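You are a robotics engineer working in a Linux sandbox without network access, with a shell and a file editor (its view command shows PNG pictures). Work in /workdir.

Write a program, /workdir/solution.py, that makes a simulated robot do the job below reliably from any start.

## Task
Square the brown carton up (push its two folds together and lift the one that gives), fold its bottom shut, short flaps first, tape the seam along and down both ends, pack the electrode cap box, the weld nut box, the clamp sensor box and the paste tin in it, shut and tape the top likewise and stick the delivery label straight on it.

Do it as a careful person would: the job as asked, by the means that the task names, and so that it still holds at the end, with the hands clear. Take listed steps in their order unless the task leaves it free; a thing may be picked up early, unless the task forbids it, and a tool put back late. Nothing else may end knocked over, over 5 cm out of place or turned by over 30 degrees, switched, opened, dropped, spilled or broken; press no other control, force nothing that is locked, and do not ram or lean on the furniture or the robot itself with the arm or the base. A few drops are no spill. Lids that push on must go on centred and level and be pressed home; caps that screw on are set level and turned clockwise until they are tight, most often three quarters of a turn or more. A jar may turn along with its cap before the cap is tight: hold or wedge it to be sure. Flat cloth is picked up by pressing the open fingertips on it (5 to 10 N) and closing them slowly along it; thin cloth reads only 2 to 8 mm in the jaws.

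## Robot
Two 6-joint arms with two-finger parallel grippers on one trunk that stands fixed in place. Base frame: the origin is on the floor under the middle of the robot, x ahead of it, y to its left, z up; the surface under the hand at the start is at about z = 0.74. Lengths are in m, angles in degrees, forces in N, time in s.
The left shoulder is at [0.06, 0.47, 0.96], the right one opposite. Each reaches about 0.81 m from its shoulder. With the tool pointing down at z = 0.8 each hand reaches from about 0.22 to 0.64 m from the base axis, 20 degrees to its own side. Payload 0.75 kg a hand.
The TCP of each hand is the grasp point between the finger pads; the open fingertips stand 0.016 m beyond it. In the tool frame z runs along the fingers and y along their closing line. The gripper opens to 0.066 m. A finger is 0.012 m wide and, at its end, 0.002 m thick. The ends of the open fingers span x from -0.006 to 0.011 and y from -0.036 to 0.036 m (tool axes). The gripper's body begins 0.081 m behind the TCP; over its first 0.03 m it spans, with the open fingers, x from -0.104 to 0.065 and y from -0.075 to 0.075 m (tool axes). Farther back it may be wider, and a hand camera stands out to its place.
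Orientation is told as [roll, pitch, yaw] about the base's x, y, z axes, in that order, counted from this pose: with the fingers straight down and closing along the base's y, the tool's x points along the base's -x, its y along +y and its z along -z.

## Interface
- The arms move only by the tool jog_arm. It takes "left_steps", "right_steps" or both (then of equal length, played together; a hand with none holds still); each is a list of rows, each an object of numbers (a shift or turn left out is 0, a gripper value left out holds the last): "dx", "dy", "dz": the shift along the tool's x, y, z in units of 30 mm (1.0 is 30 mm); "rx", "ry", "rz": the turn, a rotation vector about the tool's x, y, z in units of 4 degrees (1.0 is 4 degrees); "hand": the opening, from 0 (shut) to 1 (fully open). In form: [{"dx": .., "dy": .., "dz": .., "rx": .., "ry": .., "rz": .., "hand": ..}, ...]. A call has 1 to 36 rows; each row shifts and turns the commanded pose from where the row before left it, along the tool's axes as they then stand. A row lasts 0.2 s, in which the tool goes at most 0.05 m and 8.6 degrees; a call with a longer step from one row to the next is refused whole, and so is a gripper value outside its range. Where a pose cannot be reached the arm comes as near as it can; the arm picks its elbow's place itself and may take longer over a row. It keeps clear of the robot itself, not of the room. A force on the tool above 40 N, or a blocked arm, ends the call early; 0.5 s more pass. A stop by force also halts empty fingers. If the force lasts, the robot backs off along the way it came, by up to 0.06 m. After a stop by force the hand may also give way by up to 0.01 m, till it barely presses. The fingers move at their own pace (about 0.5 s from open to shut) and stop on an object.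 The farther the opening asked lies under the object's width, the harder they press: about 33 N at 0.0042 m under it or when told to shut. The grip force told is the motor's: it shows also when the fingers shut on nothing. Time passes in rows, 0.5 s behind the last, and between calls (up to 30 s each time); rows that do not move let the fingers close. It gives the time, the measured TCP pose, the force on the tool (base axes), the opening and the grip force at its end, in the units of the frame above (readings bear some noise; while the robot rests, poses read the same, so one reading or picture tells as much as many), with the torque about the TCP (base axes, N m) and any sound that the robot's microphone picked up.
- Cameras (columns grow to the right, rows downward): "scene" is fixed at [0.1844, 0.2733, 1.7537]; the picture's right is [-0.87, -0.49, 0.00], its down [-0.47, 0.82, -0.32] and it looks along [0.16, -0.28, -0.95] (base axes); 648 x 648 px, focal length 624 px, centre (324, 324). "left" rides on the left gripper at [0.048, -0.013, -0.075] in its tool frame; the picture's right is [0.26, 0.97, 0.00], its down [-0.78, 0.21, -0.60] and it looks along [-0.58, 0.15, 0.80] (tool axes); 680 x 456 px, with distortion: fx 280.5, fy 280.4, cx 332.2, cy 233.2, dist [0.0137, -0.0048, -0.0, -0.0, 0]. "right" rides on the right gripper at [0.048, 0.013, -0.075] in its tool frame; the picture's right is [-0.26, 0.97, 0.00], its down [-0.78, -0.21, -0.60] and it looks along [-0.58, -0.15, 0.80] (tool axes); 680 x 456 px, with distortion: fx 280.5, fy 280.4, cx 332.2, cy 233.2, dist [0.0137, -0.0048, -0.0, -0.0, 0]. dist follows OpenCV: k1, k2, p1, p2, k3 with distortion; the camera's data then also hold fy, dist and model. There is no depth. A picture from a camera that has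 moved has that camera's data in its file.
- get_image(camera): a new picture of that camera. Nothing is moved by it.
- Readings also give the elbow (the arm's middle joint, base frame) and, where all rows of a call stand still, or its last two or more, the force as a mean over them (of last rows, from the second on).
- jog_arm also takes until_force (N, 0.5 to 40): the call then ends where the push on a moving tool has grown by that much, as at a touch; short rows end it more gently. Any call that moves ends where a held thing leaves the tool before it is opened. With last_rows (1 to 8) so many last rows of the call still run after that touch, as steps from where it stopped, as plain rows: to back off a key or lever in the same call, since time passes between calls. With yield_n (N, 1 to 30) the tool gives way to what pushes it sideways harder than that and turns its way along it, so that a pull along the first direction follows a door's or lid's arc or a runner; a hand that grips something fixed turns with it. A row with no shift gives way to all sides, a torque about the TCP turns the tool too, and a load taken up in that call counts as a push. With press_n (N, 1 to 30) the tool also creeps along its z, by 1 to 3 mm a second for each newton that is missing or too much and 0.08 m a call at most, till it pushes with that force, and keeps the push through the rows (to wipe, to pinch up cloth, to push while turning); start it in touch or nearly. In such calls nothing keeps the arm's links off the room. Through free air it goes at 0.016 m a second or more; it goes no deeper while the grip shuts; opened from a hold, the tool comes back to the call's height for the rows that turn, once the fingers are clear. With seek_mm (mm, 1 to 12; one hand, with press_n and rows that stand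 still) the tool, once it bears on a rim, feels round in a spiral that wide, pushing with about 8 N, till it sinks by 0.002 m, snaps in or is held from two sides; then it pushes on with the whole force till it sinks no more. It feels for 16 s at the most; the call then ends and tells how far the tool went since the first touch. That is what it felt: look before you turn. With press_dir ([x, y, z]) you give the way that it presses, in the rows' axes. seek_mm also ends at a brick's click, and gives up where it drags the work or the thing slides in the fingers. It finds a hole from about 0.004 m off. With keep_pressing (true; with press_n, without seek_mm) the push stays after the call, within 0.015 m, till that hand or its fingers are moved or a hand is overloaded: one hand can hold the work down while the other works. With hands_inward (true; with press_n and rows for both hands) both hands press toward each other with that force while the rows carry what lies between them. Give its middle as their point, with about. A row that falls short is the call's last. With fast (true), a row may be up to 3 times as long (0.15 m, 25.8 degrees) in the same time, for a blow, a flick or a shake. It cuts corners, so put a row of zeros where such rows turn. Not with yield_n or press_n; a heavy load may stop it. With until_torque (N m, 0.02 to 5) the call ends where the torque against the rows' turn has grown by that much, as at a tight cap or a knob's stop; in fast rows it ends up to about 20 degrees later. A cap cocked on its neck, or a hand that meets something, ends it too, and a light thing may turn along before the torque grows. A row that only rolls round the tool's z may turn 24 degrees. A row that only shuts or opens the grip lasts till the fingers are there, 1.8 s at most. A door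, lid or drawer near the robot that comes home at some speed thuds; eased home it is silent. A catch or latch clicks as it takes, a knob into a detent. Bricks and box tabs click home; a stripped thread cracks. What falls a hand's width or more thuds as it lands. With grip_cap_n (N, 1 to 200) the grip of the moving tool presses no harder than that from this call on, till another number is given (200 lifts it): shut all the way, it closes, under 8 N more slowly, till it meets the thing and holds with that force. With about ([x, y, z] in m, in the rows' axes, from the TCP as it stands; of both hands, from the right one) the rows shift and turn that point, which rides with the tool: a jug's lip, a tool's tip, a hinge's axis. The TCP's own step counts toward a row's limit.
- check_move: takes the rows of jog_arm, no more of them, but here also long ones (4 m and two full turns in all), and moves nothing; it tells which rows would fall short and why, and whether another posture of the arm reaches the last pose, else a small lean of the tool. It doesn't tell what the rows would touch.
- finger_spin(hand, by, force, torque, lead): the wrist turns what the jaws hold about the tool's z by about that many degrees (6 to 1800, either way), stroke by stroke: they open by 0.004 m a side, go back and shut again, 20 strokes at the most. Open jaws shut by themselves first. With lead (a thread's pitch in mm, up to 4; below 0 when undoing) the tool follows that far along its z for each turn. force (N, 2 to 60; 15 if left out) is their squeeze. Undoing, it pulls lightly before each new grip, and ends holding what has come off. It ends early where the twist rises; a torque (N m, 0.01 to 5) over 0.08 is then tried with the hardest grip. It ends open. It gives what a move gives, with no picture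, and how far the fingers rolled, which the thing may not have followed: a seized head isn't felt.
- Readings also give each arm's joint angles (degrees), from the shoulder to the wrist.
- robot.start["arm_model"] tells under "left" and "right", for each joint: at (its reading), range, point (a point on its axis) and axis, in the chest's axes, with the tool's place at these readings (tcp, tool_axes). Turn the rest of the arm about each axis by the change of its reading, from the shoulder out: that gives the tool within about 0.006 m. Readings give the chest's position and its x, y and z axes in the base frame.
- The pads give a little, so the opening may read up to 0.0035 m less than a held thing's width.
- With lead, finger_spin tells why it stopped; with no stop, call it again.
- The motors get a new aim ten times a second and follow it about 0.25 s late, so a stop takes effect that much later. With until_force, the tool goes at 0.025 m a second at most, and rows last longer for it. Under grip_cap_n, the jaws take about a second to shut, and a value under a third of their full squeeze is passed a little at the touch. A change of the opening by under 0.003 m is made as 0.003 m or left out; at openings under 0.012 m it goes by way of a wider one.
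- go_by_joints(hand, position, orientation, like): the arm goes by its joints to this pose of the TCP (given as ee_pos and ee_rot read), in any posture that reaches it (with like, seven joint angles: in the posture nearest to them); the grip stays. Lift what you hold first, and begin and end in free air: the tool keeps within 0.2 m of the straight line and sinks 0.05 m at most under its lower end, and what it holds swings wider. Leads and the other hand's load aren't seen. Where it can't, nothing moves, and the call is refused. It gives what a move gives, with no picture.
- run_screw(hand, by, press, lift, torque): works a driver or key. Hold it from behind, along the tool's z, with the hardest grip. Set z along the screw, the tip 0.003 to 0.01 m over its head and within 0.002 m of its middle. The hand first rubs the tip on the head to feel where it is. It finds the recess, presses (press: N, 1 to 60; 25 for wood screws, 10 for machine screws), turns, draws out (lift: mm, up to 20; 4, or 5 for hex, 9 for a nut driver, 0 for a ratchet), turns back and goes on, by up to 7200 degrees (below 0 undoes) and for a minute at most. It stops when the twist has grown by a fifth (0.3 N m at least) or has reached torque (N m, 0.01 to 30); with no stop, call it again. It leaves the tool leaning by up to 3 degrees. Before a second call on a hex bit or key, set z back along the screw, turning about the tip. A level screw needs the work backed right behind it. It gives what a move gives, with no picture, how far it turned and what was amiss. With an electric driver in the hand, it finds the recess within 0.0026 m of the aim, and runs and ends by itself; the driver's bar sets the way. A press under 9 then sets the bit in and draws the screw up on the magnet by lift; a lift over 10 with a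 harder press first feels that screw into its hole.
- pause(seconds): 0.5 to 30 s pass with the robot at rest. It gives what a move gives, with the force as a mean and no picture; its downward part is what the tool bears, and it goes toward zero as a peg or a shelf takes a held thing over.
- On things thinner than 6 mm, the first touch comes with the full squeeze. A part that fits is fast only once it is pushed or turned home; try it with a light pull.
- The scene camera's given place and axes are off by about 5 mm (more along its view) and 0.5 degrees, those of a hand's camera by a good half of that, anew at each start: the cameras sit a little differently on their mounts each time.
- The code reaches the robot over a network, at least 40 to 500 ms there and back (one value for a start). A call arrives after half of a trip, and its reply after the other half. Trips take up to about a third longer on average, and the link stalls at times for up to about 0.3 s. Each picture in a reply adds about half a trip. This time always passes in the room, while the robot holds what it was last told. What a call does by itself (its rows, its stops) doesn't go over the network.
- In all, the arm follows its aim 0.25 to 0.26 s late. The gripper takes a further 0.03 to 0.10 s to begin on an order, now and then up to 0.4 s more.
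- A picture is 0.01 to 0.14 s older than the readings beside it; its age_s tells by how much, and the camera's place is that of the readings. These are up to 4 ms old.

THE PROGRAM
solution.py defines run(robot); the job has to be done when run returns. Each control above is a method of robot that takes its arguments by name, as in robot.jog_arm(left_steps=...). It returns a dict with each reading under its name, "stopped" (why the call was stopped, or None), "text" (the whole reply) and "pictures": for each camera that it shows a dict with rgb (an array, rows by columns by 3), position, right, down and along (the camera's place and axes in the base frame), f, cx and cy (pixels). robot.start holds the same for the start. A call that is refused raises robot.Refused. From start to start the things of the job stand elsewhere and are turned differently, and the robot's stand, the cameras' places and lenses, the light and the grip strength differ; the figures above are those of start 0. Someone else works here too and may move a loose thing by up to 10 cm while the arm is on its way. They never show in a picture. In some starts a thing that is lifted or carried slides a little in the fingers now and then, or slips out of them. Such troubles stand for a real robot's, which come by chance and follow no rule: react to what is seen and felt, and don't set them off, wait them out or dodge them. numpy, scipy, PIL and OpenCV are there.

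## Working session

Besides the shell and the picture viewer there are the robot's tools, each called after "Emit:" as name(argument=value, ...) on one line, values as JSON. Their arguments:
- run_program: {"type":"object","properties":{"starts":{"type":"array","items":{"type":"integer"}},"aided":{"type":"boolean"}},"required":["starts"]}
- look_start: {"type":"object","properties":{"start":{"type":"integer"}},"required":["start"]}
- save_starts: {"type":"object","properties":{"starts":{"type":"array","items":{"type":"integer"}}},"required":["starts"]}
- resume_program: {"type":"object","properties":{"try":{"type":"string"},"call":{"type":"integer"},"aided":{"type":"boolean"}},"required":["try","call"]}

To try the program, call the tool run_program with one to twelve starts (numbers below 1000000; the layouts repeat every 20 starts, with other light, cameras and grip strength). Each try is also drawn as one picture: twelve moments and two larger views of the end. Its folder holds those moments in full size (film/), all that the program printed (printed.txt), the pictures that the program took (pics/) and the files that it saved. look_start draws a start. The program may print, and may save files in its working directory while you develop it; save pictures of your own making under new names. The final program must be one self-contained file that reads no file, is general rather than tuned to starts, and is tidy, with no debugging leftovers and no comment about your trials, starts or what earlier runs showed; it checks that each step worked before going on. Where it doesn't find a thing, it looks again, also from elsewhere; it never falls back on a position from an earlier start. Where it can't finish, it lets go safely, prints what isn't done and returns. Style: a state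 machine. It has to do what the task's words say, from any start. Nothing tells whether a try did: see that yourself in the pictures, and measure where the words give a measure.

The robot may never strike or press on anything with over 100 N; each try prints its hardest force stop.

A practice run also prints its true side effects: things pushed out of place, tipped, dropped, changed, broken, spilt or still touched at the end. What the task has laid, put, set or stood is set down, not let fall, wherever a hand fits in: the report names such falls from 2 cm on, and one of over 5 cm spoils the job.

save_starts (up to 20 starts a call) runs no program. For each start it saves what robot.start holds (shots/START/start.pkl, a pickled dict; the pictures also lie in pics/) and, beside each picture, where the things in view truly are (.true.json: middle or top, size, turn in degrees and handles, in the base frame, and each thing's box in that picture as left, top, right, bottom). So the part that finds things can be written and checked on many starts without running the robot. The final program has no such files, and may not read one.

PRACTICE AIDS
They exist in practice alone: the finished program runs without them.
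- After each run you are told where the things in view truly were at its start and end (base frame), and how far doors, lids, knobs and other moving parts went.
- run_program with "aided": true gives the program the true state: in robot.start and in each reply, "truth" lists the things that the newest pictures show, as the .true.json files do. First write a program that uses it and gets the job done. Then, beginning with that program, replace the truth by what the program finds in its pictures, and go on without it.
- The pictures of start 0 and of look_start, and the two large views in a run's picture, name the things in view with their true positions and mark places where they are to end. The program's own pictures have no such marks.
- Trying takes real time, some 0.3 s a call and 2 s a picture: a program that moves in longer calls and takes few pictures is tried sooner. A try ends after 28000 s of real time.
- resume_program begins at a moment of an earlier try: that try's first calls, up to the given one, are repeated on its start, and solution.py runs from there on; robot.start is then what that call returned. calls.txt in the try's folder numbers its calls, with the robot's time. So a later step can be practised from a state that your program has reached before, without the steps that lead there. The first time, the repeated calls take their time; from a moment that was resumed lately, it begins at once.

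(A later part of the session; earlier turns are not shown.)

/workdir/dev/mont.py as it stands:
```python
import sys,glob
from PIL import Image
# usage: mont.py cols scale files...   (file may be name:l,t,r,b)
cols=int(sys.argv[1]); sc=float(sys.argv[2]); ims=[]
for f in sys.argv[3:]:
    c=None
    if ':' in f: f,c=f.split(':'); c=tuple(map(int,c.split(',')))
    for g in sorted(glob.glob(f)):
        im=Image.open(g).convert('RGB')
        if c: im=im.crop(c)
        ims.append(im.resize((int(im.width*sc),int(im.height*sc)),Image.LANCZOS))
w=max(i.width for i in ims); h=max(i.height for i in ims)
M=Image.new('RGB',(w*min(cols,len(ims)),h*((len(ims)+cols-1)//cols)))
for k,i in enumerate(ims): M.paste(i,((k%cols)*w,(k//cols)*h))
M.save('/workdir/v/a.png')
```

Emit:
run_program(starts=[22,24,26,27,30,32,34,35,23,25,31,33], aided=true)

```text
start 22: the program ran to its end; ended at 1333 s after 613 calls; force stops 0; side effects: none; picture: runs/119_start22/film.png
truly, at the start (base frame, m): brown carton middle [0.331, -0.177, 0.742], turned -93.0 degrees; electrode cap box middle [0.298, 0.134, 0.754], turned -10.0 degrees; brown carton inside top [0.287, -0.175, 0.828], turned -93.0 degrees; weld nut box middle [0.321, -0.009, 0.759], turned 0.0 degrees; clamp sensor box middle [0.426, 0.026, 0.757], turned -85.0 degrees; paste tin middle [0.398, 0.235, 0.758], turned -150.0 degrees; delivery label middle [0.599, 0.028, 0.815], turned -77.0 degrees; brown carton back top flap middle [0.416, -0.352, 0.752], turned to 0.0 degrees (shut 90.0, open 0.0); brown carton back wall middle [0.322, -0.347, 0.752], turned to 178.0 degrees (shut 90.0, open 0.0); brown carton front top flap middle [0.425, -0.183, 0.742], turned to 0.0 degrees (shut 90.0, open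 0.0); brown carton left top flap middle [0.423, -0.147, 0.749], turned to 0.0 degrees (shut 90.0, open 0.0); brown carton left wall middle [0.333, -0.142, 0.749], turned to 2.0 degrees (shut 90.0, open 0.0); brown carton back bottom flap middle [0.228, -0.342, 0.752], turned to 0.0 degrees (shut 90.0, open 0.0); brown carton front bottom flap middle [0.238, -0.172, 0.742], turned to 0.0 degrees (shut 90.0, open 0.0); brown carton left bottom flap middle [0.244, -0.137, 0.749], turned to 0.0 degrees (shut 90.0, open 0.0); leaflet middle [0.735, -0.285, 0.873], turned -89.0 degrees
truly, at the end (base frame, m): delivery label middle [0.344, -0.208, 0.845], turned -165.0 degrees
truly, parts that move: brown carton back top flap turns from 90 (shut) to 0 (open) degrees: 0 at the start, -1.5 to 90.3 on the way, 90.1 at the end; brown carton back wall turns from 90 (shut) to 0 (open) degrees: 178 at the start, 45 to 178 on the way, 92.2 at the end; brown carton front top flap turns from 90 (shut) to 0 (open) degrees: 0 at the start, -1.9 to 90.3 on the way, 90 at the end; brown carton left top flap turns from 90 (shut) to 0 (open) degrees: 0 at the start, 0 to 95.5 on the way, 89.8 at the end; brown carton left wall turns from 90 (shut) to 0 (open) degrees: 2 at the start, 2 to 135 on the way, 87.8 at the end; brown carton back bottom flap turns from 90 (shut) to 0 (open) degrees: 0 at the start, -1.3 to 90.3 on the way, 90 at the end; brown carton front bottom flap turns from 90 (shut) to 0 (open) degrees: 0 at the start, 0 to 90.3 on the way, 90 at the end; brown carton left bottom flap turns from 90 (shut) to 0 (open) degrees: 0 at the start, -0.2 to 94.8 on the way, 89.7 at the end

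start 24: the program ran to its end; ended at 454 s after 214 calls; force stops 0; side effects: none; picture: runs/119_start24/film.png
truly, at the start (base frame, m): brown carton middle [0.385, -0.115, 0.742], turned -90.0 degrees; electrode cap box middle [0.474, 0.271, 0.754], turned -18.0 degrees; brown carton inside top [0.34, -0.115, 0.828], turned -90.0 degrees; weld nut box middle [0.335, 0.27, 0.759], turned -117.0 degrees; clamp sensor box middle [0.438, 0.105, 0.757], turned -178.0 degrees; paste tin middle [0.569, -0.02, 0.758], turned -154.0 degrees; delivery label middle [0.55, 0.125, 0.815], turned -90.0 degrees; brown carton left wall middle [0.385, -0.08, 0.749], turned to 2.0 degrees (shut 90.0, open 0.0); brown carton back wall middle [0.385, -0.285, 0.752], turned to 178.0 degrees (shut 90.0, open 0.0); brown carton front bottom flap middle [0.291, -0.115, 0.742], turned to 0.0 degrees (shut 90.0, open 0.0); brown carton left bottom flap middle [0.295, -0.08, 0.749], turned to 0.0 degrees (shut 90.0, open 0.0); brown carton front top flap middle [0.479, -0.115, 0.742], turned to 0.0 degrees (shut 90.0, open 0.0); brown carton left top flap middle [0.475, -0.08, 0.749], turned to 0.0 degrees (shut 90.0, open 0.0); brown carton back bottom flap middle [0.291, -0.285, 0.752], turned to 0.0 degrees (shut 90.0, open 0.0); brown carton back top flap middle [0.479, -0.285, 0.752], turned to 0.0 degrees (shut 90.0, open 0.0); label feeder middle [0.576, 0.125, 0.777], turned -90.0 degrees
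truly, at the end (base frame, m): brown carton middle [0.352, -0.249, 0.876], turned -33.0 degrees; electrode cap box middle [0.474, 0.271, 0.754], turned -18.0 degrees; brown carton inside top [0.399, -0.177, 0.921], turned -33.0 degrees; weld nut box middle [0.335, 0.27, 0.759], turned -117.0 degrees; clamp sensor box middle [0.272, 0.201, 0.757], turned 150.0 degrees; paste tin middle [0.245, 0.056, 0.758], turned -64.0 degrees; delivery label middle [0.55, 0.125, 0.815], turned -90.0 degrees; red tape gun middle [0.427, -0.516, 0.769], turned 10.0 degrees; brown carton front bottom flap middle [0.351, -0.249, 0.97], turned to -0.3 degrees (shut 90.0, open 0.0)
truly, parts that move: brown carton left wall turns from 90 (shut) to 0 (open) degrees: 2 at the start, 2 to 133.6 on the way, 67.6 at the end; brown carton back wall turns from 90 (shut) to 0 (open) degrees: 178 at the start, 46.4 to 178 on the way, 112.4 at the end; brown carton front bottom flap turns from 90 (shut) to 0 (open) degrees: 0 at the start, -0.3 to 0.1 on the way, -0.3 at the end; brown carton left bottom flap turns from 90 (shut) to 0 (open) degrees: 0 at the start, 0 to 1.3 on the way, 1.3 at the end; brown carton front top flap turns from 90 (shut) to 0 (open) degrees: 0 at the start, -0.7 to 0.2 on the way, -0.7 at the end; brown carton left top flap turns from 90 (shut) to 0 (open) degrees: 0 at the start, 0 to 0 on the way, 0 at the end; brown carton back bottom flap turns from 90 (shut) to 0 (open) degrees: 0 at the start, -1.3 to 0 on the way, -1.2 at the end; brown carton back top flap turns from 90 (shut) to 0 (open) degrees: 0 at the start, 0 to 1.4 on the way, 1.4 at the end

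start 26: the program ran to its end; ended at 1647 s after 689 calls; force stops 0; side effects: none; picture: runs/119_start26/film.png
truly, at the start (base frame, m): brown carton middle [0.359, -0.142, 0.742], turned -101.0 degrees; electrode cap box middle [0.257, 0.066, 0.754], turned -17.0 degrees; brown carton inside top [0.316, -0.134, 0.828], turned -101.0 degrees; weld nut box middle [0.326, 0.215, 0.759], turned 121.0 degrees; clamp sensor box middle [0.407, 0.067, 0.757], turned 77.0 degrees; paste tin middle [0.394, 0.308, 0.758], turned 78.0 degrees; delivery label middle [0.512, 0.096, 0.815], turned -108.0 degrees; brown carton left wall middle [0.366, -0.108, 0.749], turned to 2.0 degrees (shut 90.0, open 0.0); brown carton left top flap middle [0.454, -0.125, 0.749], turned to 0.0 degrees (shut 90.0, open 0.0); brown carton front top flap middle [0.451, -0.16, 0.742], turned to 0.0 degrees (shut 90.0, open 0.0); brown carton back wall middle [0.327, -0.309, 0.752], turned to 178.0 degrees (shut 90.0, open 0.0); brown carton left bottom flap middle [0.278, -0.09, 0.749], turned to 0.0 degrees (shut 90.0, open 0.0); brown carton front bottom flap middle [0.267, -0.124, 0.742], turned to 0.0 degrees (shut 90.0, open 0.0); brown carton back top flap middle [0.419, -0.327, 0.752], turned to 0.0 degrees (shut 90.0, open 0.0); brown carton back bottom flap middle [0.235, -0.291, 0.752], turned to 0.0 degrees (shut 90.0, open 0.0); leaflet middle [0.705, -0.25, 0.873], turned -95.0 degrees
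truly, at the end (base frame, m): brown carton middle [0.462, -0.172, 0.792], turned -73.0 degrees; delivery label middle [0.339, -0.208, 0.845], turned -164.0 degrees; red tape gun middle [0.38, -0.51, 0.769], turned 9.0 degrees
truly, parts that move: brown carton left wall turns from 90 (shut) to 0 (open) degrees: 2 at the start, 2 to 133.5 on the way, 89.2 at the end; brown carton left top flap turns from 90 (shut) to 0 (open) degrees: 0 at the start, 0 to 95.1 on the way, 89.9 at the end; brown carton front top flap turns from 90 (shut) to 0 (open) degrees: 0 at the start, -2.2 to 90.3 on the way, 90 at the end; brown carton back wall turns from 90 (shut) to 0 (open) degrees: 178 at the start, 46.5 to 178 on the way, 90.8 at the end; brown carton left bottom flap turns from 90 (shut) to 0 (open) degrees: 0 at the start, 0 to 95 on the way, 89.7 at the end; brown carton front bottom flap turns from 90 (shut) to 0 (open) degrees: 0 at the start, 0 to 90.3 on the way, 90 at the end; brown carton back top flap turns from 90 (shut) to 0 (open) degrees: 0 at the start, -0.4 to 90.3 on the way, 90.2 at the end; brown carton back bottom flap turns from 90 (shut) to 0 (open) degrees: 0 at the start, 0 to 90.3 on the way, 90 at the end

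start 27: the program ran to its end; ended at 597 s after 284 calls; force stops 0; side effects: none; picture: runs/119_start27/film.png
truly, at the start (base frame, m): brown carton middle [0.335, -0.165, 0.742], turned -90.0 degrees; electrode cap box middle [0.25, 0.025, 0.754], turned -2.0 degrees; brown carton inside top [0.29, -0.165, 0.828], turned -90.0 degrees; weld nut box middle [0.396, 0.162, 0.759], turned -178.0 degrees; clamp sensor box middle [0.402, 0.024, 0.757], turned 55.0 degrees; paste tin middle [0.276, 0.214, 0.758], turned 58.0 degrees; delivery label middle [0.5, 0.075, 0.815], turned -90.0 degrees; label feeder middle [0.526, 0.075, 0.777], turned -90.0 degrees; brown carton left wall middle [0.335, -0.13, 0.749], turned to 2.0 degrees (shut 90.0, open 0.0); brown carton back wall middle [0.335, -0.335, 0.752], turned to 178.0 degrees (shut 90.0, open 0.0); brown carton front top flap middle [0.429, -0.165, 0.742], turned to 0.0 degrees (shut 90.0, open 0.0); brown carton left top flap middle [0.425, -0.13, 0.749], turned to 0.0 degrees (shut 90.0, open 0.0); brown carton back top flap middle [0.429, -0.335, 0.752], turned to 0.0 degrees (shut 90.0, open 0.0); brown carton front bottom flap middle [0.241, -0.165, 0.742], turned to 0.0 degrees (shut 90.0, open 0.0); brown carton left bottom flap middle [0.245, -0.13, 0.749], turned to 0.0 degrees (shut 90.0, open 0.0); brown carton back bottom flap middle [0.241, -0.335, 0.752], turned to 0.0 degrees (shut 90.0, open 0.0)
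truly, at the end (base frame, m): brown carton middle [0.324, -0.245, 0.876], turned -59.0 degrees; electrode cap box middle [0.282, 0.324, 0.754], turned 60.0 degrees; brown carton inside top [0.398, -0.201, 0.921], turned -59.0 degrees; weld nut box middle [0.396, 0.162, 0.759], turned -178.0 degrees; clamp sensor box middle [0.364, 0.281, 0.757], turned 90.0 degrees; paste tin middle [0.276, 0.214, 0.758], turned 58.0 degrees; delivery label middle [0.5, 0.075, 0.815], turned -90.0 degrees; red tape gun middle [0.375, -0.567, 0.769], turned 10.0 degrees
truly, parts that move: brown carton left wall turns from 90 (shut) to 0 (open) degrees: 2 at the start, 2 to 133.4 on the way, 87.7 at the end; brown carton back wall turns from 90 (shut) to 0 (open) degrees: 178 at the start, 46.6 to 178 on the way, 92.3 at the end; brown carton front top flap turns from 90 (shut) to 0 (open) degrees: 0 at the start, -2 to 2.2 on the way, -1 at the end; brown carton left top flap turns from 90 (shut) to 0 (open) degrees: 0 at the start, 0 to 0 on the way, 0 at the end; brown carton back top flap turns from 90 (shut) to 0 (open) degrees: 0 at the start, -1.3 to 0.4 on the way, 0.3 at the end; brown carton front bottom flap turns from 90 (shut) to 0 (open) degrees: 0 at the start, 0 to 90.3 on the way, 90.2 at the end; brown carton left bottom flap turns from 90 (shut) to 0 (open) degrees: 0 at the start, 0 to 95 on the way, 89.9 at the end; brown carton back bottom flap turns from 90 (shut) to 0 (open) degrees: 0 at the start, -1.2 to 90.3 on the way, 90.2 at the end

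start 30: the program ran to its end; ended at 1263 s after 575 calls; force stops 0; side effects: none; picture: runs/119_start30/film.png
truly, at the start (base frame, m): brown carton middle [0.398, -0.195, 0.742], turned -102.0 degrees; electrode cap box middle [0.278, 0.036, 0.754], turned -1.0 degrees; brown carton inside top [0.355, -0.185, 0.828], turned -102.0 degrees; weld nut box middle [0.303, 0.143, 0.759], turned 94.0 degrees; clamp sensor box middle [0.411, 0.039, 0.757], turned 21.0 degrees; paste tin middle [0.428, 0.153, 0.758], turned -156.0 degrees; delivery label middle [0.55, 0.053, 0.815], turned -74.0 degrees; label feeder middle [0.575, 0.06, 0.777], turned -74.0 degrees; brown carton left wall middle [0.406, -0.16, 0.749], turned to 2.0 degrees (shut 90.0, open 0.0); brown carton left bottom flap middle [0.318, -0.141, 0.749], turned to 0.0 degrees (shut 90.0, open 0.0); brown carton front bottom flap middle [0.307, -0.174, 0.742], turned to 0.0 degrees (shut 90.0, open 0.0); brown carton back wall middle [0.362, -0.361, 0.752], turned to 178.0 degrees (shut 90.0, open 0.0); brown carton back bottom flap middle [0.27, -0.34, 0.752], turned to 0.0 degrees (shut 90.0, open 0.0); brown carton left top flap middle [0.494, -0.18, 0.749], turned to 0.0 degrees (shut 90.0, open 0.0); brown carton front top flap middle [0.49, -0.215, 0.742], turned to 0.0 degrees (shut 90.0, open 0.0); brown carton back top flap middle [0.454, -0.381, 0.752], turned to 0.0 degrees (shut 90.0, open 0.0)
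truly, at the end (base frame, m): brown carton middle [0.456, -0.166, 0.792], turned -79.0 degrees; delivery label middle [0.331, -0.193, 0.845], turned -169.0 degrees
truly, parts that move: brown carton left wall turns from 90 (shut) to 0 (open) degrees: 2 at the start, 2 to 134.6 on the way, 88 at the end; brown carton left bottom flap turns from 90 (shut) to 0 (open) degrees: 0 at the start, 0 to 95 on the way, 89.7 at the end; brown carton front bottom flap turns from 90 (shut) to 0 (open) degrees: 0 at the start, 0 to 90.3 on the way, 90 at the end; brown carton back wall turns from 90 (shut) to 0 (open) degrees: 178 at the start, 45.4 to 178 on the way, 92 at the end; brown carton back bottom flap turns from 90 (shut) to 0 (open) degrees: 0 at the start, -0.4 to 90.3 on the way, 90 at the end; brown carton left top flap turns from 90 (shut) to 0 (open) degrees: 0 at the start, 0 to 95.1 on the way, 90 at the end; brown carton front top flap turns from 90 (shut) to 0 (open) degrees: 0 at the start, -3 to 90.3 on the way, 90.1 at the end; brown carton back top flap turns from 90 (shut) to 0 (open) degrees: 0 at the start, -1.6 to 90.3 on the way, 90.3 at the end

start 32: the program ran to its end; ended at 513 s after 257 calls; force stops 0; side effects: none; picture: runs/119_start32/film.png
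truly, at the start (base frame, m): brown carton middle [0.402, -0.218, 0.742], turned -92.0 degrees; electrode cap box middle [0.409, -0.033, 0.754], turned -128.0 degrees; brown carton inside top [0.357, -0.217, 0.828], turned -92.0 degrees; weld nut box middle [0.495, 0.184, 0.759], turned -4.0 degrees; clamp sensor box middle [0.275, 0.072, 0.757], turned -5.0 degrees; paste tin middle [0.325, 0.145, 0.758], turned -176.0 degrees; delivery label middle [0.519, 0.019, 0.815], turned -100.0 degrees; brown carton left wall middle [0.403, -0.183, 0.749], turned to 2.0 degrees (shut 90.0, open 0.0); brown carton front bottom flap middle [0.308, -0.216, 0.742], turned to 0.0 degrees (shut 90.0, open 0.0); brown carton left bottom flap middle [0.313, -0.181, 0.749], turned to 0.0 degrees (shut 90.0, open 0.0); brown carton back wall middle [0.397, -0.388, 0.752], turned to 178.0 degrees (shut 90.0, open 0.0); brown carton back bottom flap middle [0.303, -0.386, 0.752], turned to 0.0 degrees (shut 90.0, open 0.0); brown carton front top flap middle [0.496, -0.221, 0.742], turned to 0.0 degrees (shut 90.0, open 0.0); brown carton left top flap middle [0.493, -0.186, 0.749], turned to 0.0 degrees (shut 90.0, open 0.0); brown carton back top flap middle [0.491, -0.391, 0.752], turned to 0.0 degrees (shut 90.0, open 0.0); label feeder middle [0.545, 0.014, 0.777], turned -100.0 degrees
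truly, at the end (base frame, m): brown carton middle [0.293, -0.19, 0.876], turned -85.0 degrees; electrode cap box middle [0.282, 0.246, 0.754], turned 0.0 degrees; brown carton inside top [0.379, -0.182, 0.921], turned -85.0 degrees; weld nut box middle [0.495, 0.184, 0.759], turned -4.0 degrees; clamp sensor box middle [0.275, 0.072, 0.757], turned -5.0 degrees; paste tin middle [0.384, 0.122, 0.758], turned -179.0 degrees; delivery label middle [0.519, 0.019, 0.815], turned -100.0 degrees; red tape gun middle [0.331, -0.714, 0.767], turned 149.0 degrees; brown carton right wall middle [0.391, -0.305, 0.876], turned to 88.8 degrees (shut 90.0, open 0.0)
truly, parts that move: brown carton left wall turns from 90 (shut) to 0 (open) degrees: 2 at the start, 2 to 133.9 on the way, 88.6 at the end; brown carton front bottom flap turns from 90 (shut) to 0 (open) degrees: 0 at the start, 0 to 90.3 on the way, 52.7 at the end; brown carton left bottom flap turns from 90 (shut) to 0 (open) degrees: 0 at the start, 0 to 95.6 on the way, 88.6 at the end; brown carton back wall turns from 90 (shut) to 0 (open) degrees: 178 at the start, 46.1 to 178 on the way, 91.4 at the end; brown carton back bottom flap turns from 90 (shut) to 0 (open) degrees: 0 at the start, -1.4 to 90.3 on the way, 61.2 at the end; brown carton front top flap turns from 90 (shut) to 0 (open) degrees: 0 at the start, -2 to 4.5 on the way, -1 at the end; brown carton left top flap turns from 90 (shut) to 0 (open) degrees: 0 at the start, 0 to 0 on the way, -0 at the end; brown carton back top flap turns from 90 (shut) to 0 (open) degrees: 0 at the start, -1.2 to 2.4 on the way, 1.1 at the end

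start 34: the program ran to its end; ended at 961 s after 467 calls; force stops 0; side effects: none; picture: runs/119_start34/film.png
truly, at the start (base frame, m): brown carton middle [0.382, -0.259, 0.742], turned -84.0 degrees; electrode cap box middle [0.293, -0.007, 0.754], turned -59.0 degrees; brown carton inside top [0.338, -0.263, 0.828], turned -84.0 degrees; weld nut box middle [0.306, 0.103, 0.759], turned -30.0 degrees; clamp sensor box middle [0.399, -0.06, 0.757], turned 122.0 degrees; paste tin middle [0.404, 0.131, 0.758], turned 112.0 degrees; delivery label middle [0.523, 0.133, 0.815], turned -83.0 degrees; label feeder middle [0.549, 0.137, 0.777], turned -83.0 degrees; brown carton left wall middle [0.379, -0.224, 0.749], turned to 2.0 degrees (shut 90.0, open 0.0); brown carton left bottom flap middle [0.289, -0.233, 0.749], turned to 0.0 degrees (shut 90.0, open 0.0); brown carton front bottom flap middle [0.289, -0.268, 0.742], turned to 0.0 degrees (shut 90.0, open 0.0); brown carton left top flap middle [0.468, -0.214, 0.749], turned to 0.0 degrees (shut 90.0, open 0.0); brown carton front top flap middle [0.475, -0.249, 0.742], turned to 0.0 degrees (shut 90.0, open 0.0); brown carton back wall middle [0.399, -0.428, 0.752], turned to 178.0 degrees (shut 90.0, open 0.0); brown carton back bottom flap middle [0.306, -0.437, 0.752], turned to 0.0 degrees (shut 90.0, open 0.0); brown carton back top flap middle [0.493, -0.418, 0.752], turned to 0.0 degrees (shut 90.0, open 0.0)
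truly, at the end (base frame, m): brown carton middle [0.479, -0.167, 0.792], turned -73.0 degrees; electrode cap box middle [0.263, 0.083, 0.76], turned -2.0 degrees; brown carton inside top [0.395, -0.192, 0.748], turned -73.0 degrees; weld nut box middle [0.42, -0.131, 0.766], turned 108.0 degrees; clamp sensor box middle [0.278, 0.281, 0.757], turned 1.0 degrees; paste tin middle [0.37, -0.258, 0.766], turned 98.0 degrees; delivery label middle [0.523, 0.133, 0.815], turned -83.0 degrees; red tape gun middle [0.4, -0.66, 0.769], turned 2.0 degrees
truly, parts that move: brown carton left wall turns from 90 (shut) to 0 (open) degrees: 2 at the start, 2 to 134 on the way, 87.7 at the end; brown carton left bottom flap turns from 90 (shut) to 0 (open) degrees: 0 at the start, 0 to 95.4 on the way, 89.8 at the end; brown carton front bottom flap turns from 90 (shut) to 0 (open) degrees: 0 at the start, 0 to 90.3 on the way, 90.1 at the end; brown carton left top flap turns from 90 (shut) to 0 (open) degrees: 0 at the start, 0 to 0 on the way, -0 at the end; brown carton front top flap turns from 90 (shut) to 0 (open) degrees: 0 at the start, -2.3 to 2.3 on the way, -0.7 at the end; brown carton back wall turns from 90 (shut) to 0 (open) degrees: 178 at the start, 46 to 178 on the way, 92.3 at the end; brown carton back bottom flap turns from 90 (shut) to 0 (open) degrees: 0 at the start, 0 to 90.3 on the way, 90 at the end; brown carton back top flap turns from 90 (shut) to 0 (open) degrees: 0 at the start, -1.8 to 3.1 on the way, -1 at the end

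start 35: the program ran to its end; ended at 1204 s after 549 calls; force stops 0; side effects: none; picture: runs/119_start35/film.png
truly, at the start (base frame, m): brown carton middle [0.371, -0.162, 0.742], turned -96.0 degrees; electrode cap box middle [0.422, 0.102, 0.754], turned -42.0 degrees; brown carton inside top [0.326, -0.157, 0.828], turned -96.0 degrees; weld nut box middle [0.329, 0.211, 0.759], turned -128.0 degrees; clamp sensor box middle [0.452, 0.009, 0.757], turned -174.0 degrees; paste tin middle [0.446, 0.243, 0.758], turned 74.0 degrees; delivery label middle [0.574, 0.06, 0.815], turned -109.0 degrees; brown carton left bottom flap middle [0.285, -0.118, 0.749], turned to 0.0 degrees (shut 90.0, open 0.0); brown carton left wall middle [0.374, -0.127, 0.749], turned to 2.0 degrees (shut 90.0, open 0.0); brown carton front bottom flap middle [0.277, -0.153, 0.742], turned to 0.0 degrees (shut 90.0, open 0.0); brown carton left top flap middle [0.464, -0.135, 0.749], turned to 0.0 degrees (shut 90.0, open 0.0); brown carton front top flap middle [0.464, -0.171, 0.742], turned to 0.0 degrees (shut 90.0, open 0.0); brown carton back wall middle [0.354, -0.331, 0.752], turned to 178.0 degrees (shut 90.0, open 0.0); brown carton back bottom flap middle [0.261, -0.322, 0.752], turned to 0.0 degrees (shut 90.0, open 0.0); brown carton right bottom flap middle [0.261, -0.357, 0.745], turned to -0.0 degrees (shut 90.0, open 0.0); brown carton back top flap middle [0.448, -0.34, 0.752], turned to 0.0 degrees (shut 90.0, open 0.0)
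truly, at the end (base frame, m): brown carton middle [0.472, -0.156, 0.792], turned -75.0 degrees; delivery label middle [0.349, -0.194, 0.845], turned -165.0 degrees; red tape gun middle [0.42, -0.611, 0.769], turned 3.0 degrees
truly, parts that move: brown carton left bottom flap turns from 90 (shut) to 0 (open) degrees: 0 at the start, 0 to 95 on the way, 89.7 at the end; brown carton left wall turns from 90 (shut) to 0 (open) degrees: 2 at the start, 2 to 134.6 on the way, 87.8 at the end; brown carton front bottom flap turns from 90 (shut) to 0 (open) degrees: 0 at the start, 0 to 90.3 on the way, 90 at the end; brown carton left top flap turns from 90 (shut) to 0 (open) degrees: 0 at the start, 0 to 95 on the way, 89.8 at the end; brown carton front top flap turns from 90 (shut) to 0 (open) degrees: 0 at the start, -3.2 to 90.3 on the way, 90 at the end; brown carton back wall turns from 90 (shut) to 0 (open) degrees: 178 at the start, 45.4 to 178 on the way, 92.2 at the end; brown carton back bottom flap turns from 90 (shut) to 0 (open) degrees: 0 at the start, -0.5 to 90.3 on the way, 90 at the end; brown carton right bottom flap turns from 90 (shut) to 0 (open) degrees: -0 at the start, -0 to 95.2 on the way, 89.7 at the end

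start 23: the program ran to its end; ended at 1352 s after 626 calls; force stops 0; side effects: none; picture: runs/119_start23/film.png
truly, at the start (base frame, m): brown carton middle [0.498, -0.149, 0.742], turned -102.0 degrees; electrode cap box middle [0.34, 0.07, 0.754], turned -29.0 degrees; brown carton inside top [0.455, -0.139, 0.828], turned -102.0 degrees; weld nut box middle [0.461, 0.052, 0.759], turned 93.0 degrees; clamp sensor box middle [0.491, 0.183, 0.757], turned -98.0 degrees; paste tin middle [0.407, 0.206, 0.758], turned 131.0 degrees; delivery label middle [0.65, 0.08, 0.815], turned -78.0 degrees; brown carton front bottom flap middle [0.406, -0.129, 0.742], turned to 0.0 degrees (shut 90.0, open 0.0); brown carton left bottom flap middle [0.418, -0.095, 0.749], turned to 0.0 degrees (shut 90.0, open 0.0); brown carton back bottom flap middle [0.37, -0.295, 0.752], turned to 0.0 degrees (shut 90.0, open 0.0); brown carton left wall middle [0.506, -0.114, 0.749], turned to 2.0 degrees (shut 90.0, open 0.0); brown carton back wall middle [0.462, -0.315, 0.752], turned to 178.0 degrees (shut 90.0, open 0.0); brown carton left top flap middle [0.593, -0.133, 0.749], turned to 0.0 degrees (shut 90.0, open 0.0); brown carton front top flap middle [0.59, -0.169, 0.742], turned to 0.0 degrees (shut 90.0, open 0.0); brown carton back top flap middle [0.554, -0.335, 0.752], turned to 0.0 degrees (shut 90.0, open 0.0); label feeder middle [0.676, 0.085, 0.777], turned -78.0 degrees
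truly, at the end (base frame, m): brown carton middle [0.461, -0.159, 0.792], turned -75.0 degrees; delivery label middle [0.338, -0.195, 0.845], turned -165.0 degrees; red tape gun middle [0.456, -0.573, 0.769], turned 5.0 degrees
truly, parts that move: brown carton front bottom flap turns from 90 (shut) to 0 (open) degrees: 0 at the start, 0 to 90.3 on the way, 90 at the end; brown carton left bottom flap turns from 90 (shut) to 0 (open) degrees: 0 at the start, 0 to 95.2 on the way, 89.7 at the end; brown carton back bottom flap turns from 90 (shut) to 0 (open) degrees: 0 at the start, 0 to 90.3 on the way, 90 at the end; brown carton left wall turns from 90 (shut) to 0 (open) degrees: 2 at the start, 2 to 134.5 on the way, 88.1 at the end; brown carton back wall turns from 90 (shut) to 0 (open) degrees: 178 at the start, 45.5 to 178 on the way, 91.9 at the end; brown carton left top flap turns from 90 (shut) to 0 (open) degrees: 0 at the start, 0 to 95.3 on the way, 89.8 at the end; brown carton front top flap turns from 90 (shut) to 0 (open) degrees: 0 at the start, -1 to 90.3 on the way, 90 at the end; brown carton back top flap turns from 90 (shut) to 0 (open) degrees: 0 at the start, -2.2 to 90.3 on the way, 90.1 at the end

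start 25: the program ran to its end; ended at 1326 s after 595 calls; force stops 0; side effects: none; picture: runs/119_start25/film.png
truly, at the start (base frame, m): brown carton middle [0.385, -0.215, 0.742], turned -90.0 degrees; electrode cap box middle [0.3, -0.025, 0.754], turned -2.0 degrees; brown carton inside top [0.34, -0.215, 0.828], turned -90.0 degrees; weld nut box middle [0.356, 0.17, 0.759], turned 100.0 degrees; clamp sensor box middle [0.428, 0.061, 0.757], turned -50.0 degrees; paste tin middle [0.451, 0.16, 0.758], turned 171.0 degrees; delivery label middle [0.55, 0.025, 0.815], turned -90.0 degrees; brown carton left wall middle [0.385, -0.18, 0.749], turned to 2.0 degrees (shut 90.0, open 0.0); brown carton left top flap middle [0.475, -0.18, 0.749], turned to 0.0 degrees (shut 90.0, open 0.0); brown carton front top flap middle [0.479, -0.215, 0.742], turned to 0.0 degrees (shut 90.0, open 0.0); brown carton left bottom flap middle [0.295, -0.18, 0.749], turned to 0.0 degrees (shut 90.0, open 0.0); brown carton back wall middle [0.385, -0.385, 0.752], turned to 178.0 degrees (shut 90.0, open 0.0); brown carton front bottom flap middle [0.291, -0.215, 0.742], turned to 0.0 degrees (shut 90.0, open 0.0); brown carton back top flap middle [0.479, -0.385, 0.752], turned to 0.0 degrees (shut 90.0, open 0.0); brown carton back bottom flap middle [0.291, -0.385, 0.752], turned to 0.0 degrees (shut 90.0, open 0.0); label feeder middle [0.576, 0.025, 0.777], turned -90.0 degrees
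truly, at the end (base frame, m): brown carton middle [0.482, -0.161, 0.792], turned -76.0 degrees; delivery label middle [0.358, -0.195, 0.845], turned -166.0 degrees; red tape gun middle [0.42, -0.619, 0.769], turned 10.0 degrees
truly, parts that move: brown carton left wall turns from 90 (shut) to 0 (open) degrees: 2 at the start, 2 to 133.8 on the way, 88.1 at the end; brown carton left top flap turns from 90 (shut) to 0 (open) degrees: 0 at the start, 0 to 95.3 on the way, 89.8 at the end; brown carton front top flap turns from 90 (shut) to 0 (open) degrees: 0 at the start, -3.3 to 90.3 on the way, 90.1 at the end; brown carton left bottom flap turns from 90 (shut) to 0 (open) degrees: 0 at the start, 0 to 94.9 on the way, 89.7 at the end; brown carton back wall turns from 90 (shut) to 0 (open) degrees: 178 at the start, 46.2 to 178 on the way, 91.9 at the end; brown carton front bottom flap turns from 90 (shut) to 0 (open) degrees: 0 at the start, 0 to 90.3 on the way, 90 at the end; brown carton back top flap turns from 90 (shut) to 0 (open) degrees: 0 at the start, 0 to 90.3 on the way, 90.1 at the end; brown carton back bottom flap turns from 90 (shut) to 0 (open) degrees: 0 at the start, -0.6 to 90.3 on the way, 90 at the end

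start 31: the program ran to its end; ended at 1246 s after 566 calls; force stops 0; side effects: none; picture: runs/119_start31/film.png
truly, at the start (base frame, m): brown carton middle [0.351, -0.153, 0.742], turned -99.0 degrees; electrode cap box middle [0.249, 0.062, 0.754], turned -1.0 degrees; brown carton inside top [0.307, -0.146, 0.828], turned -99.0 degrees; weld nut box middle [0.237, 0.143, 0.759], turned 21.0 degrees; clamp sensor box middle [0.391, 0.113, 0.757], turned 60.0 degrees; paste tin middle [0.281, 0.288, 0.758], turned -52.0 degrees; delivery label middle [0.539, 0.081, 0.815], turned -82.0 degrees; leaflet middle [0.606, -0.225, 0.873], turned -89.0 degrees; brown carton back top flap middle [0.416, -0.336, 0.752], turned to 0.0 degrees (shut 90.0, open 0.0); brown carton front top flap middle [0.444, -0.169, 0.742], turned to 0.0 degrees (shut 90.0, open 0.0); label feeder middle [0.565, 0.084, 0.777], turned -82.0 degrees; brown carton left top flap middle [0.446, -0.134, 0.749], turned to 0.0 degrees (shut 90.0, open 0.0); brown carton back wall middle [0.323, -0.321, 0.752], turned to 178.0 degrees (shut 90.0, open 0.0); brown carton left wall middle [0.357, -0.119, 0.749], turned to 2.0 degrees (shut 90.0, open 0.0); brown carton right top flap middle [0.406, -0.37, 0.745], turned to -0.0 degrees (shut 90.0, open 0.0); brown carton right wall middle [0.317, -0.356, 0.745], turned to 2.0 degrees (shut 90.0, open 0.0)
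truly, at the end (base frame, m): brown carton middle [0.453, -0.178, 0.792], turned -79.0 degrees; delivery label middle [0.327, -0.208, 0.845], turned -169.0 degrees; red tape gun middle [0.442, -0.55, 0.769], turned 3.0 degrees
truly, parts that move: brown carton back top flap turns from 90 (shut) to 0 (open) degrees: 0 at the start, -1.5 to 90.3 on the way, 90 at the end; brown carton front top flap turns from 90 (shut) to 0 (open) degrees: 0 at the start, -2.6 to 90.3 on the way, 90 at the end; brown carton left top flap turns from 90 (shut) to 0 (open) degrees: 0 at the start, 0 to 95.2 on the way, 89.8 at the end; brown carton back wall turns from 90 (shut) to 0 (open) degrees: 178 at the start, 47.3 to 178 on the way, 92.3 at the end; brown carton left wall turns from 90 (shut) to 0 (open) degrees: 2 at the start, 2 to 132.7 on the way, 87.7 at the end; brown carton right top flap turns from 90 (shut) to 0 (open) degrees: -0 at the start, -0 to 95.4 on the way, 89.8 at the end; brown carton right wall turns from 90 (shut) to 0 (open) degrees: 2 at the start, 2 to 132.7 on the way, 87.7 at the end; brown carton back bottom flap turns from 90 (shut) to 0 (open) degrees: 0 at the start, 0 to 90.3 on the way, 90 at the end

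start 33: the program ran to its end; ended at 1352 s after 641 calls; force stops 0; side effects: none; picture: runs/119_start33/film.png
truly, at the start (base frame, m): brown carton middle [0.313, -0.124, 0.742], turned -74.0 degrees; electrode cap box middle [0.307, 0.05, 0.754], turned 8.0 degrees; brown carton inside top [0.27, -0.136, 0.828], turned -74.0 degrees; weld nut box middle [0.282, 0.168, 0.759], turned 39.0 degrees; clamp sensor box middle [0.43, 0.094, 0.757], turned -162.0 degrees; paste tin middle [0.392, 0.299, 0.758], turned 145.0 degrees; delivery label middle [0.56, 0.185, 0.815], turned -104.0 degrees; brown carton left wall middle [0.303, -0.09, 0.749], turned to 2.0 degrees (shut 90.0, open 0.0); brown carton left top flap middle [0.39, -0.065, 0.749], turned to 0.0 degrees (shut 90.0, open 0.0); brown carton front top flap middle [0.403, -0.098, 0.742], turned to 0.0 degrees (shut 90.0, open 0.0); brown carton left bottom flap middle [0.217, -0.115, 0.749], turned to 0.0 degrees (shut 90.0, open 0.0); brown carton front bottom flap middle [0.223, -0.15, 0.742], turned to 0.0 degrees (shut 90.0, open 0.0); brown carton back wall middle [0.36, -0.287, 0.752], turned to 178.0 degrees (shut 90.0, open 0.0); brown carton back top flap middle [0.45, -0.261, 0.752], turned to 0.0 degrees (shut 90.0, open 0.0); brown carton back bottom flap middle [0.269, -0.313, 0.752], turned to 0.0 degrees (shut 90.0, open 0.0); label feeder middle [0.585, 0.179, 0.777], turned -104.0 degrees
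truly, at the end (base frame, m): brown carton middle [0.468, -0.161, 0.792], turned -76.0 degrees; delivery label middle [0.344, -0.194, 0.845], turned -166.0 degrees; red tape gun middle [0.393, -0.534, 0.769], turned 16.0 degrees
truly, parts that move: brown carton left wall turns from 90 (shut) to 0 (open) degrees: 2 at the start, 2 to 135 on the way, 88.1 at the end; brown carton left top flap turns from 90 (shut) to 0 (open) degrees: 0 at the start, 0 to 95 on the way, 89.9 at the end; brown carton front top flap turns from 90 (shut) to 0 (open) degrees: 0 at the start, -2.4 to 90.3 on the way, 90 at the end; brown carton left bottom flap turns from 90 (shut) to 0 (open) degrees: 0 at the start, 0 to 95.8 on the way, 89.7 at the end; brown carton front bottom flap turns from 90 (shut) to 0 (open) degrees: 0 at the start, 0 to 90.3 on the way, 90 at the end; brown carton back wall turns from 90 (shut) to 0 (open) degrees: 178 at the start, 45 to 178 on the way, 91.9 at the end; brown carton back top flap turns from 90 (shut) to 0 (open) degrees: 0 at the start, -0.6 to 90.3 on the way, 90.1 at the end; brown carton back bottom flap turns from 90 (shut) to 0 (open) degrees: 0 at the start, -1.4 to 90.3 on the way, 90 at the end
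```

```bash
cd /workdir; for s in 22 24 26 27 30 32 34 35 23 25 31 33; do echo "--- $s"; grep -E "FAILED|^[a-z_]+: |not done|^done|Traceback|Error|label slant" runs/119_start$s/log.txt | grep -v "^   FAILED" | cut -c1-150 | uniq -c | head -14; done
```

```text
--- 22
      1 pack: stopped in row 8 (left hand): the held thing left the tool; the commanded pose is now the measured one
      1 pack: stopped in row 9 (right hand): the held thing left the tool; the commanded pose is now the measured one
      1    label slant -0.11749865712360474
      1 done
--- 24
      1 fold_short: the short flaps have sprung up
      5 fold_short: the right hand cannot get at its work
      1 not done: shut and tape the bottom, pack the electrode cap box, pack the weld nut box, pack the clamp sensor box, pack the paste tin, shut and tape th
--- 26
      1 clear: stopped in row 6 (left hand): the held thing left the tool; the commanded pose is now the measured one
      1 pack: the left hand has missed the electrode cap box
      1 pack: stopped in row 7 (left hand): the held thing left the tool; the commanded pose is now the measured one
      1    label slant -0.6758057613842254
      1 done
--- 27
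      6 turn_over: the right hand cannot get at its work
      1 not done: pack the electrode cap box, pack the weld nut box, pack the clamp sensor box, pack the paste tin, shut and tape the top, stick the label on 
--- 30
      1 square: the fold does not give
      1    label slant -0.17534348364624464
      1 done
--- 32
      1 tape: stopped in row 9 (right hand): the held thing left the tool; the commanded pose is now the measured one
      6 fetch_gun: the tape gun is not to be seen
      1 tidy: the tape gun is not to be seen
      1 not done: shut and tape the bottom, pack the electrode cap box, pack the weld nut box, pack the clamp sensor box, pack the paste tin, shut and tape th
--- 34
      1 pack: the right hand has missed the electrode cap box
      1 pack: the right hand cannot get at its work
      1 pack: the left hand has missed the electrode cap box
      1 pack: the electrode cap box is not to be seen
      1 pack: the right hand cannot get at its work
      1 pack: the left hand has missed the electrode cap box
      1 not done: pack the electrode cap box, pack the clamp sensor box, shut and tape the top, stick the label on straight
--- 35
      1    label slant 0.30329893647403594
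      1 done
--- 23
      1 square: the fold does not give
      1 pack: stopped in row 7 (left hand): the held thing left the tool; the commanded pose is now the measured one
      1    label slant -0.18250733834028665
      1 done
--- 25
      1 tape: stopped in row 10 (right hand): the held thing left the tool; the commanded pose is now the measured one
      1    label slant 0.013474663029953149
      1 done
--- 31
      1    label slant -0.15933093632568784
      1 done
--- 33
      1 square: the carton has sprung back
      1 pack: the left hand has missed the paste tin
      1    label slant -0.4275635859796836
      1 done
```

```bash
cd /workdir; sed -n '/== square/,$p' runs/119_start24/log.txt | cut -c1-210 | head -70
```

```text
#79 t190 cpu16 pic23 == square
   #79 enter l 1.0 (P[380,-190,740][180,0,180],0,-0.03,40) r 1.0 (P[380,-190,740][180,0,180],0,-0.01)
   #86 t213 flat_carton ok (394,-200,-0.2) sp2 [0,0,0,0] | (385,-200,0.0) z747 sp2.0
    #88 f (385,-200,0.0) z747 sp2.0 [-6,6,6] [-5,0,6]
    #93 f (385,-192,1.4) z747 sp2.0 [-7,22,6] [3,-16,0]
    #95 f (386,-184,1.4) z784 sp29.2 [-1,8,3] [1,-5,-6]
   slack 1.2
    #97 f (388,-170,1.7) z804 sp44.3 [4,-2,-12] [0,-3,-6]
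    #100 f (389,-192,1.0) z764 sp13.7 [1,-2,-8] [0,0,-8]
   #105 t249 carton ok (398,-193,0.4) sp15 [0,0,0,0] | (389,-192,1.0) z764 sp13.7
#105 t249 cpu18 pic34 == square
   #105 enter l 1.0 (P[380,-190,740][180,0,-180],0,-0.03,40) r 1.0 (P[380,-190,740][180,0,-180],0,-0.01)
   #110 t255 carton ok (397,-192,0.4) sp16 [0,0,0,0] | (389,-192,1.0) z764 sp13.7
    #112 f (389,-192,1.0) z764 sp13.7 [-6,6,6] [2,1,4]
    #116 f (388,-184,1.0) z764 sp13.9 [-6,16,7] [-7,-10,4]
    #118 f (388,-178,0.7) z783 sp27.9 [-6,13,5] [1,-7,-4]
   slack 1.4
    #120 f (375,-184,0.9) z831 sp91.5 [5,-1,0] [-6,-5,2]
    #122 f (377,-181,0.9) z830 sp93.0 [3,2,0] [-9,-10,16]
    #124 s (377,-178,0.5) z828 sp93.5 [9,-10,-8] [-3,-5,14]
    #126 s (377,-178,0.5) z828 sp93.8 [7,-9,-6] [-3,-3,13]
    #128 f (378,-124,0.2) z807 sp132.8 [7,-5,-6] [-8,-12,4]
    #131 f (379,-177,0.5) z828 sp90.6 [3,-2,-3] [9,6,-2]
#131 t309 cpu19 pic46 == stand
   #136 t317 carton ok (388,-179,0.3) sp92 [0,0,0,0] | (379,-177,0.5) z828 sp90.6
   #136 enter l 0.9 70 r 1.0 90
   #143 t330 carton ok (388,-175,0.4) sp89 [0,0,0,0] | (379,-177,0.5) z828 sp90.6
    #146 f (363,-192,16.4) z876 sp85.8 [9,-10,-6] [-8,2,3]
#146 t345 cpu20 pic53 == fold_short
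   #153 t355 carton ok (372,-193,16.9) sp87 [-1,1,1,-1] | (363,-192,16.4) z876 sp85.8
   #153 enter l 1.0 10 r 1.0 0
   #158 t364 carton ok (372,-193,17.0) sp85 [0,1,1,-1] | (363,-192,16.4) z876 sp85.8
    #161 f (421,-207,58.8) z876 sp67.1 [0,-2,3] [-2,0,3]
    #163 f (423,-200,56.5) z876 sp67.6 [-1,0,4] [-8,2,0]
   #166 t381 carton ok (430,-205,56.6) sp70 [4,4,-3,-1] | (423,-200,56.5) z876 sp67.6
   FAILED #166 the short flaps have sprung up ['fold_short']
fold_short: the short flaps have sprung up
#166 t381 cpu21 pic63 == recover
#167 t383 cpu21 pic63 == fold_short
   #172 t388 carton ok (428,-205,56.7) sp69 [4,4,-4,0] | (423,-200,56.5) z876 sp67.6
   #172 enter l 0.9 10 r -inf None
   FAILED #172 the right hand cannot get at its work ['fold_short', 'approach_carton', 'approach', 'enter', 'enter']
fold_short: the right hand cannot get at its work
#172 t388 cpu22 pic66 == recover
#172 t388 cpu22 pic66 == fold_short
   #177 t392 carton ok (428,-205,56.7) sp69 [4,4,-4,0] | (423,-200,56.5) z876 sp67.6
   #177 enter l 0.9 10 r -inf None
   FAILED #177 the right hand cannot get at its work ['fold_short', 'approach_carton', 'approach', 'enter', 'enter']
fold_short: the right hand cannot get at its work
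#177 t392 cpu22 pic69 == recover
#177 t392 cpu22 pic69 == fold_short
   #182 t395 carton ok (428,-205,56.7) sp69 [4,4,-4,-1] | (423,-200,56.5) z876 sp67.6
   #182 enter l 0.9 10 r -inf None
   FAILED #182 the right hand cannot get at its work ['fold_short', 'approach_carton', 'approach', 'enter', 'enter']
fold_short: the right hand cannot get at its work
#182 t395 cpu22 pic72 == recover
#182 t395 cpu22 pic72 == fold_short
   #187 t398 carton ok (428,-205,56.7) sp69 [4,4,-4,0] | (423,-200,56.5) z876 sp67.6
   #187 enter l 0.9 10 r -inf None
   FAILED #187 the right hand cannot get at its work ['fold_short', 'approach_carton', 'approach', 'enter', 'enter']
fold_short: the right hand cannot get at its work
#187 t398 cpu23 pic75 == recover
#187 t398 cpu23 pic75 == fold_short
   #192 t402 carton ok (428,-205,56.8) sp69 [4,4,-4,0] | (423,-200,56.5) z876 sp67.6
   #192 enter l 0.9 10 r -inf None
   FAILED #192 the right hand cannot get at its work ['fold_short', 'approach_carton', 'approach', 'enter', 'enter']
fold_short: the right hand cannot get at its work
#192 t402 cpu23 pic78 == give_up
#192 t402 cpu23 pic78 == recover
#192 t402 cpu23 pic78 == tidy
```

```bash
cd /workdir; sed -n '/== tape/,$p' runs/119_start27/log.txt | cut -c1-210 | head -40
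```

```text
#222 t453 cpu99 pic87 == tape
   #222 enter r 0.9 (-50,0)
   #226 t458 carton ok (366,-196,18.1) sp88 [96,89,96,91] | (370,-196,18.0) z876 sp87.7 b[90,90,90,90]
   #226 t458 grip ok [0,-1,-1] [0.2 1.8 0.6]
   #226 enter r 0.9 (-50,0)
   NOTE #228 t469 heard: rip, rip, rip
   NOTE #229 t472 heard: rip
    #230 f (370,-196,18.0) z876 sp87.7 b[90,90,90,90] [-1,0,24] [-5,2,-6]
   NOTE #231 t479 heard: rip, rip, rip, rip
    #232 f (370,-196,18.0) z876 sp87.7 b[90,90,90,90] [-2,1,23] [-2,-8,4]
    #234 s (370,-196,18.0) z876 sp87.7 b[90,90,90,90] [0,-2,-8] [-1,-6,4]
   #234 enter l 1.0 (0.066,-30,74)
    #237 f (370,-196,18.0) z876 sp87.7 b[90,90,90,90] [8,-6,16] [-1,-4,5]
   NOTE #238 t495 heard: rip, rip, rip
    #239 f (374,-198,19.6) z876 sp87.7 b[90,90,90,90] [4,-4,17] [1,22,-11]
   NOTE #240 t502 heard: rip, rip
    #241 f (399,-203,30.4) z877 sp87.7 b[90,90,90,90] [1,-4,17] [0,21,-11]
   NOTE #242 t507 heard: snap
    #243 f (399,-203,30.4) z877 sp87.7 b[90,90,90,90] [1,-2,18] [2,14,-2]
    #245 s (400,-204,30.7) z876 sp87.7 b[90,90,90,90] [0,-2,-8] [1,11,-4]
#245 t510 cpu100 pic98 == return_gun
   #245 enter r 1.0 (P[50,0,5][0,0,180],0)
#253 t543 cpu100 pic98 == check_tape
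   #258 t548 carton ok (396,-203,30.6) sp89 [90,90,90,90] | (400,-204,30.7) z876 sp87.7 b[90,90,90,90]
{'seam': [[0.6, 0.07, 0.07], [0.56, 0.34, 0.08], [0.56, 0.46, 0.12], [0.53, 0.5, 0.22], [0.53, 0.54, 0.36], [0.51, 0.59, 0.43], [0.49, 0.61, 0.44], [0.5, 0.62, 0.39]], 'left end': [[0, 0.51, 0], [0, 0.47, 0]], 
#263 t553 cpu101 pic104 == turn_over
   #263 enter l 0.3 40 r -inf None
   FAILED #263 the right hand cannot get at its work ['turn_over', 'carry', 'approach_carton', 'approach', 'enter', 'enter']
turn_over: the right hand cannot get at its work
#263 t553 cpu101 pic104 == recover
#263 t553 cpu101 pic104 == turn_over
   #263 enter l 0.3 40 r -inf None
   FAILED #263 the right hand cannot get at its work ['turn_over', 'carry', 'approach_carton', 'approach', 'enter', 'enter']
turn_over: the right hand cannot get at its work
#263 t553 cpu101 pic104 == recover
#263 t553 cpu101 pic104 == turn_over
   #263 enter l 0.3 40 r -inf None
   FAILED #263 the right hand cannot get at its work ['turn_over', 'carry', 'approach_carton', 'approach', 'enter', 'enter']
turn_over: the right hand cannot get at its work
#263 t553 cpu101 pic104 == recover
```

```bash
cd /workdir; ls runs/119_start24/pics | sed -n 50,70p | tr '\n' ' '; sed -n 152,168p runs/119_start24/calls.txt; cat dev/x2.py | cut -c1-200
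```

```text
084_scene.png 085_right.json 085_right.png 106_scene.json 106_scene.png 107_left.json 107_left.png 108_right.json 108_right.png 110_scene.json 110_scene.png 115_scene.json 115_scene.png 117_scene.json 117_scene.png 119_scene.json 119_scene.png 123_scene.json 123_scene.png 126_scene.json 126_scene.png 152 355.6 s get_image
153 355.8 s get_image
154 359.4 s jog_arm
155 364.2 s jog_arm
156 364.3 s get_image
157 364.5 s get_image
158 364.7 s get_image
159 372.8 s jog_arm
160 374.9 s jog_arm
161 375.0 s get_image
162 379.3 s jog_arm
163 379.4 s get_image
164 381.1 s jog_arm
165 381.2 s get_image
166 381.4 s get_image
167 383.7 s jog_arm
168 387.0 s jog_arm
def _tr(name):
    f=getattr(Hands,name)
    def g(self,*w):
        f(self,*w)
        if sys._getframe(1).f_code.co_name in ('square','carry','fold_short','fold_long','roll','tape','lay_label','hold_shut'):
            snap(self); print('    #%d %s'%(self.robot.n,name[0]),true_carton(self.robot.truth),dg(self.arms.left.force),dg(self.arms.right.force))
    setattr(Hands,name,g)
_tr('follow'); _tr('shift')
```

```bash
cd /workdir; ls runs/119_start24/pics/*.png | sed -n 54,64p | xargs -n1 basename | tr '\n' ' '; python dev/mont.py 3 0.66 $(ls runs/119_start24/pics/*.png | sed -n 57,62p)
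```

```text
166_left.png 167_right.png 170_scene.png 175_scene.png 176_left.png 177_right.png 180_scene.png 181_left.png 182_right.png 185_scene.png 187_scene.png 
```

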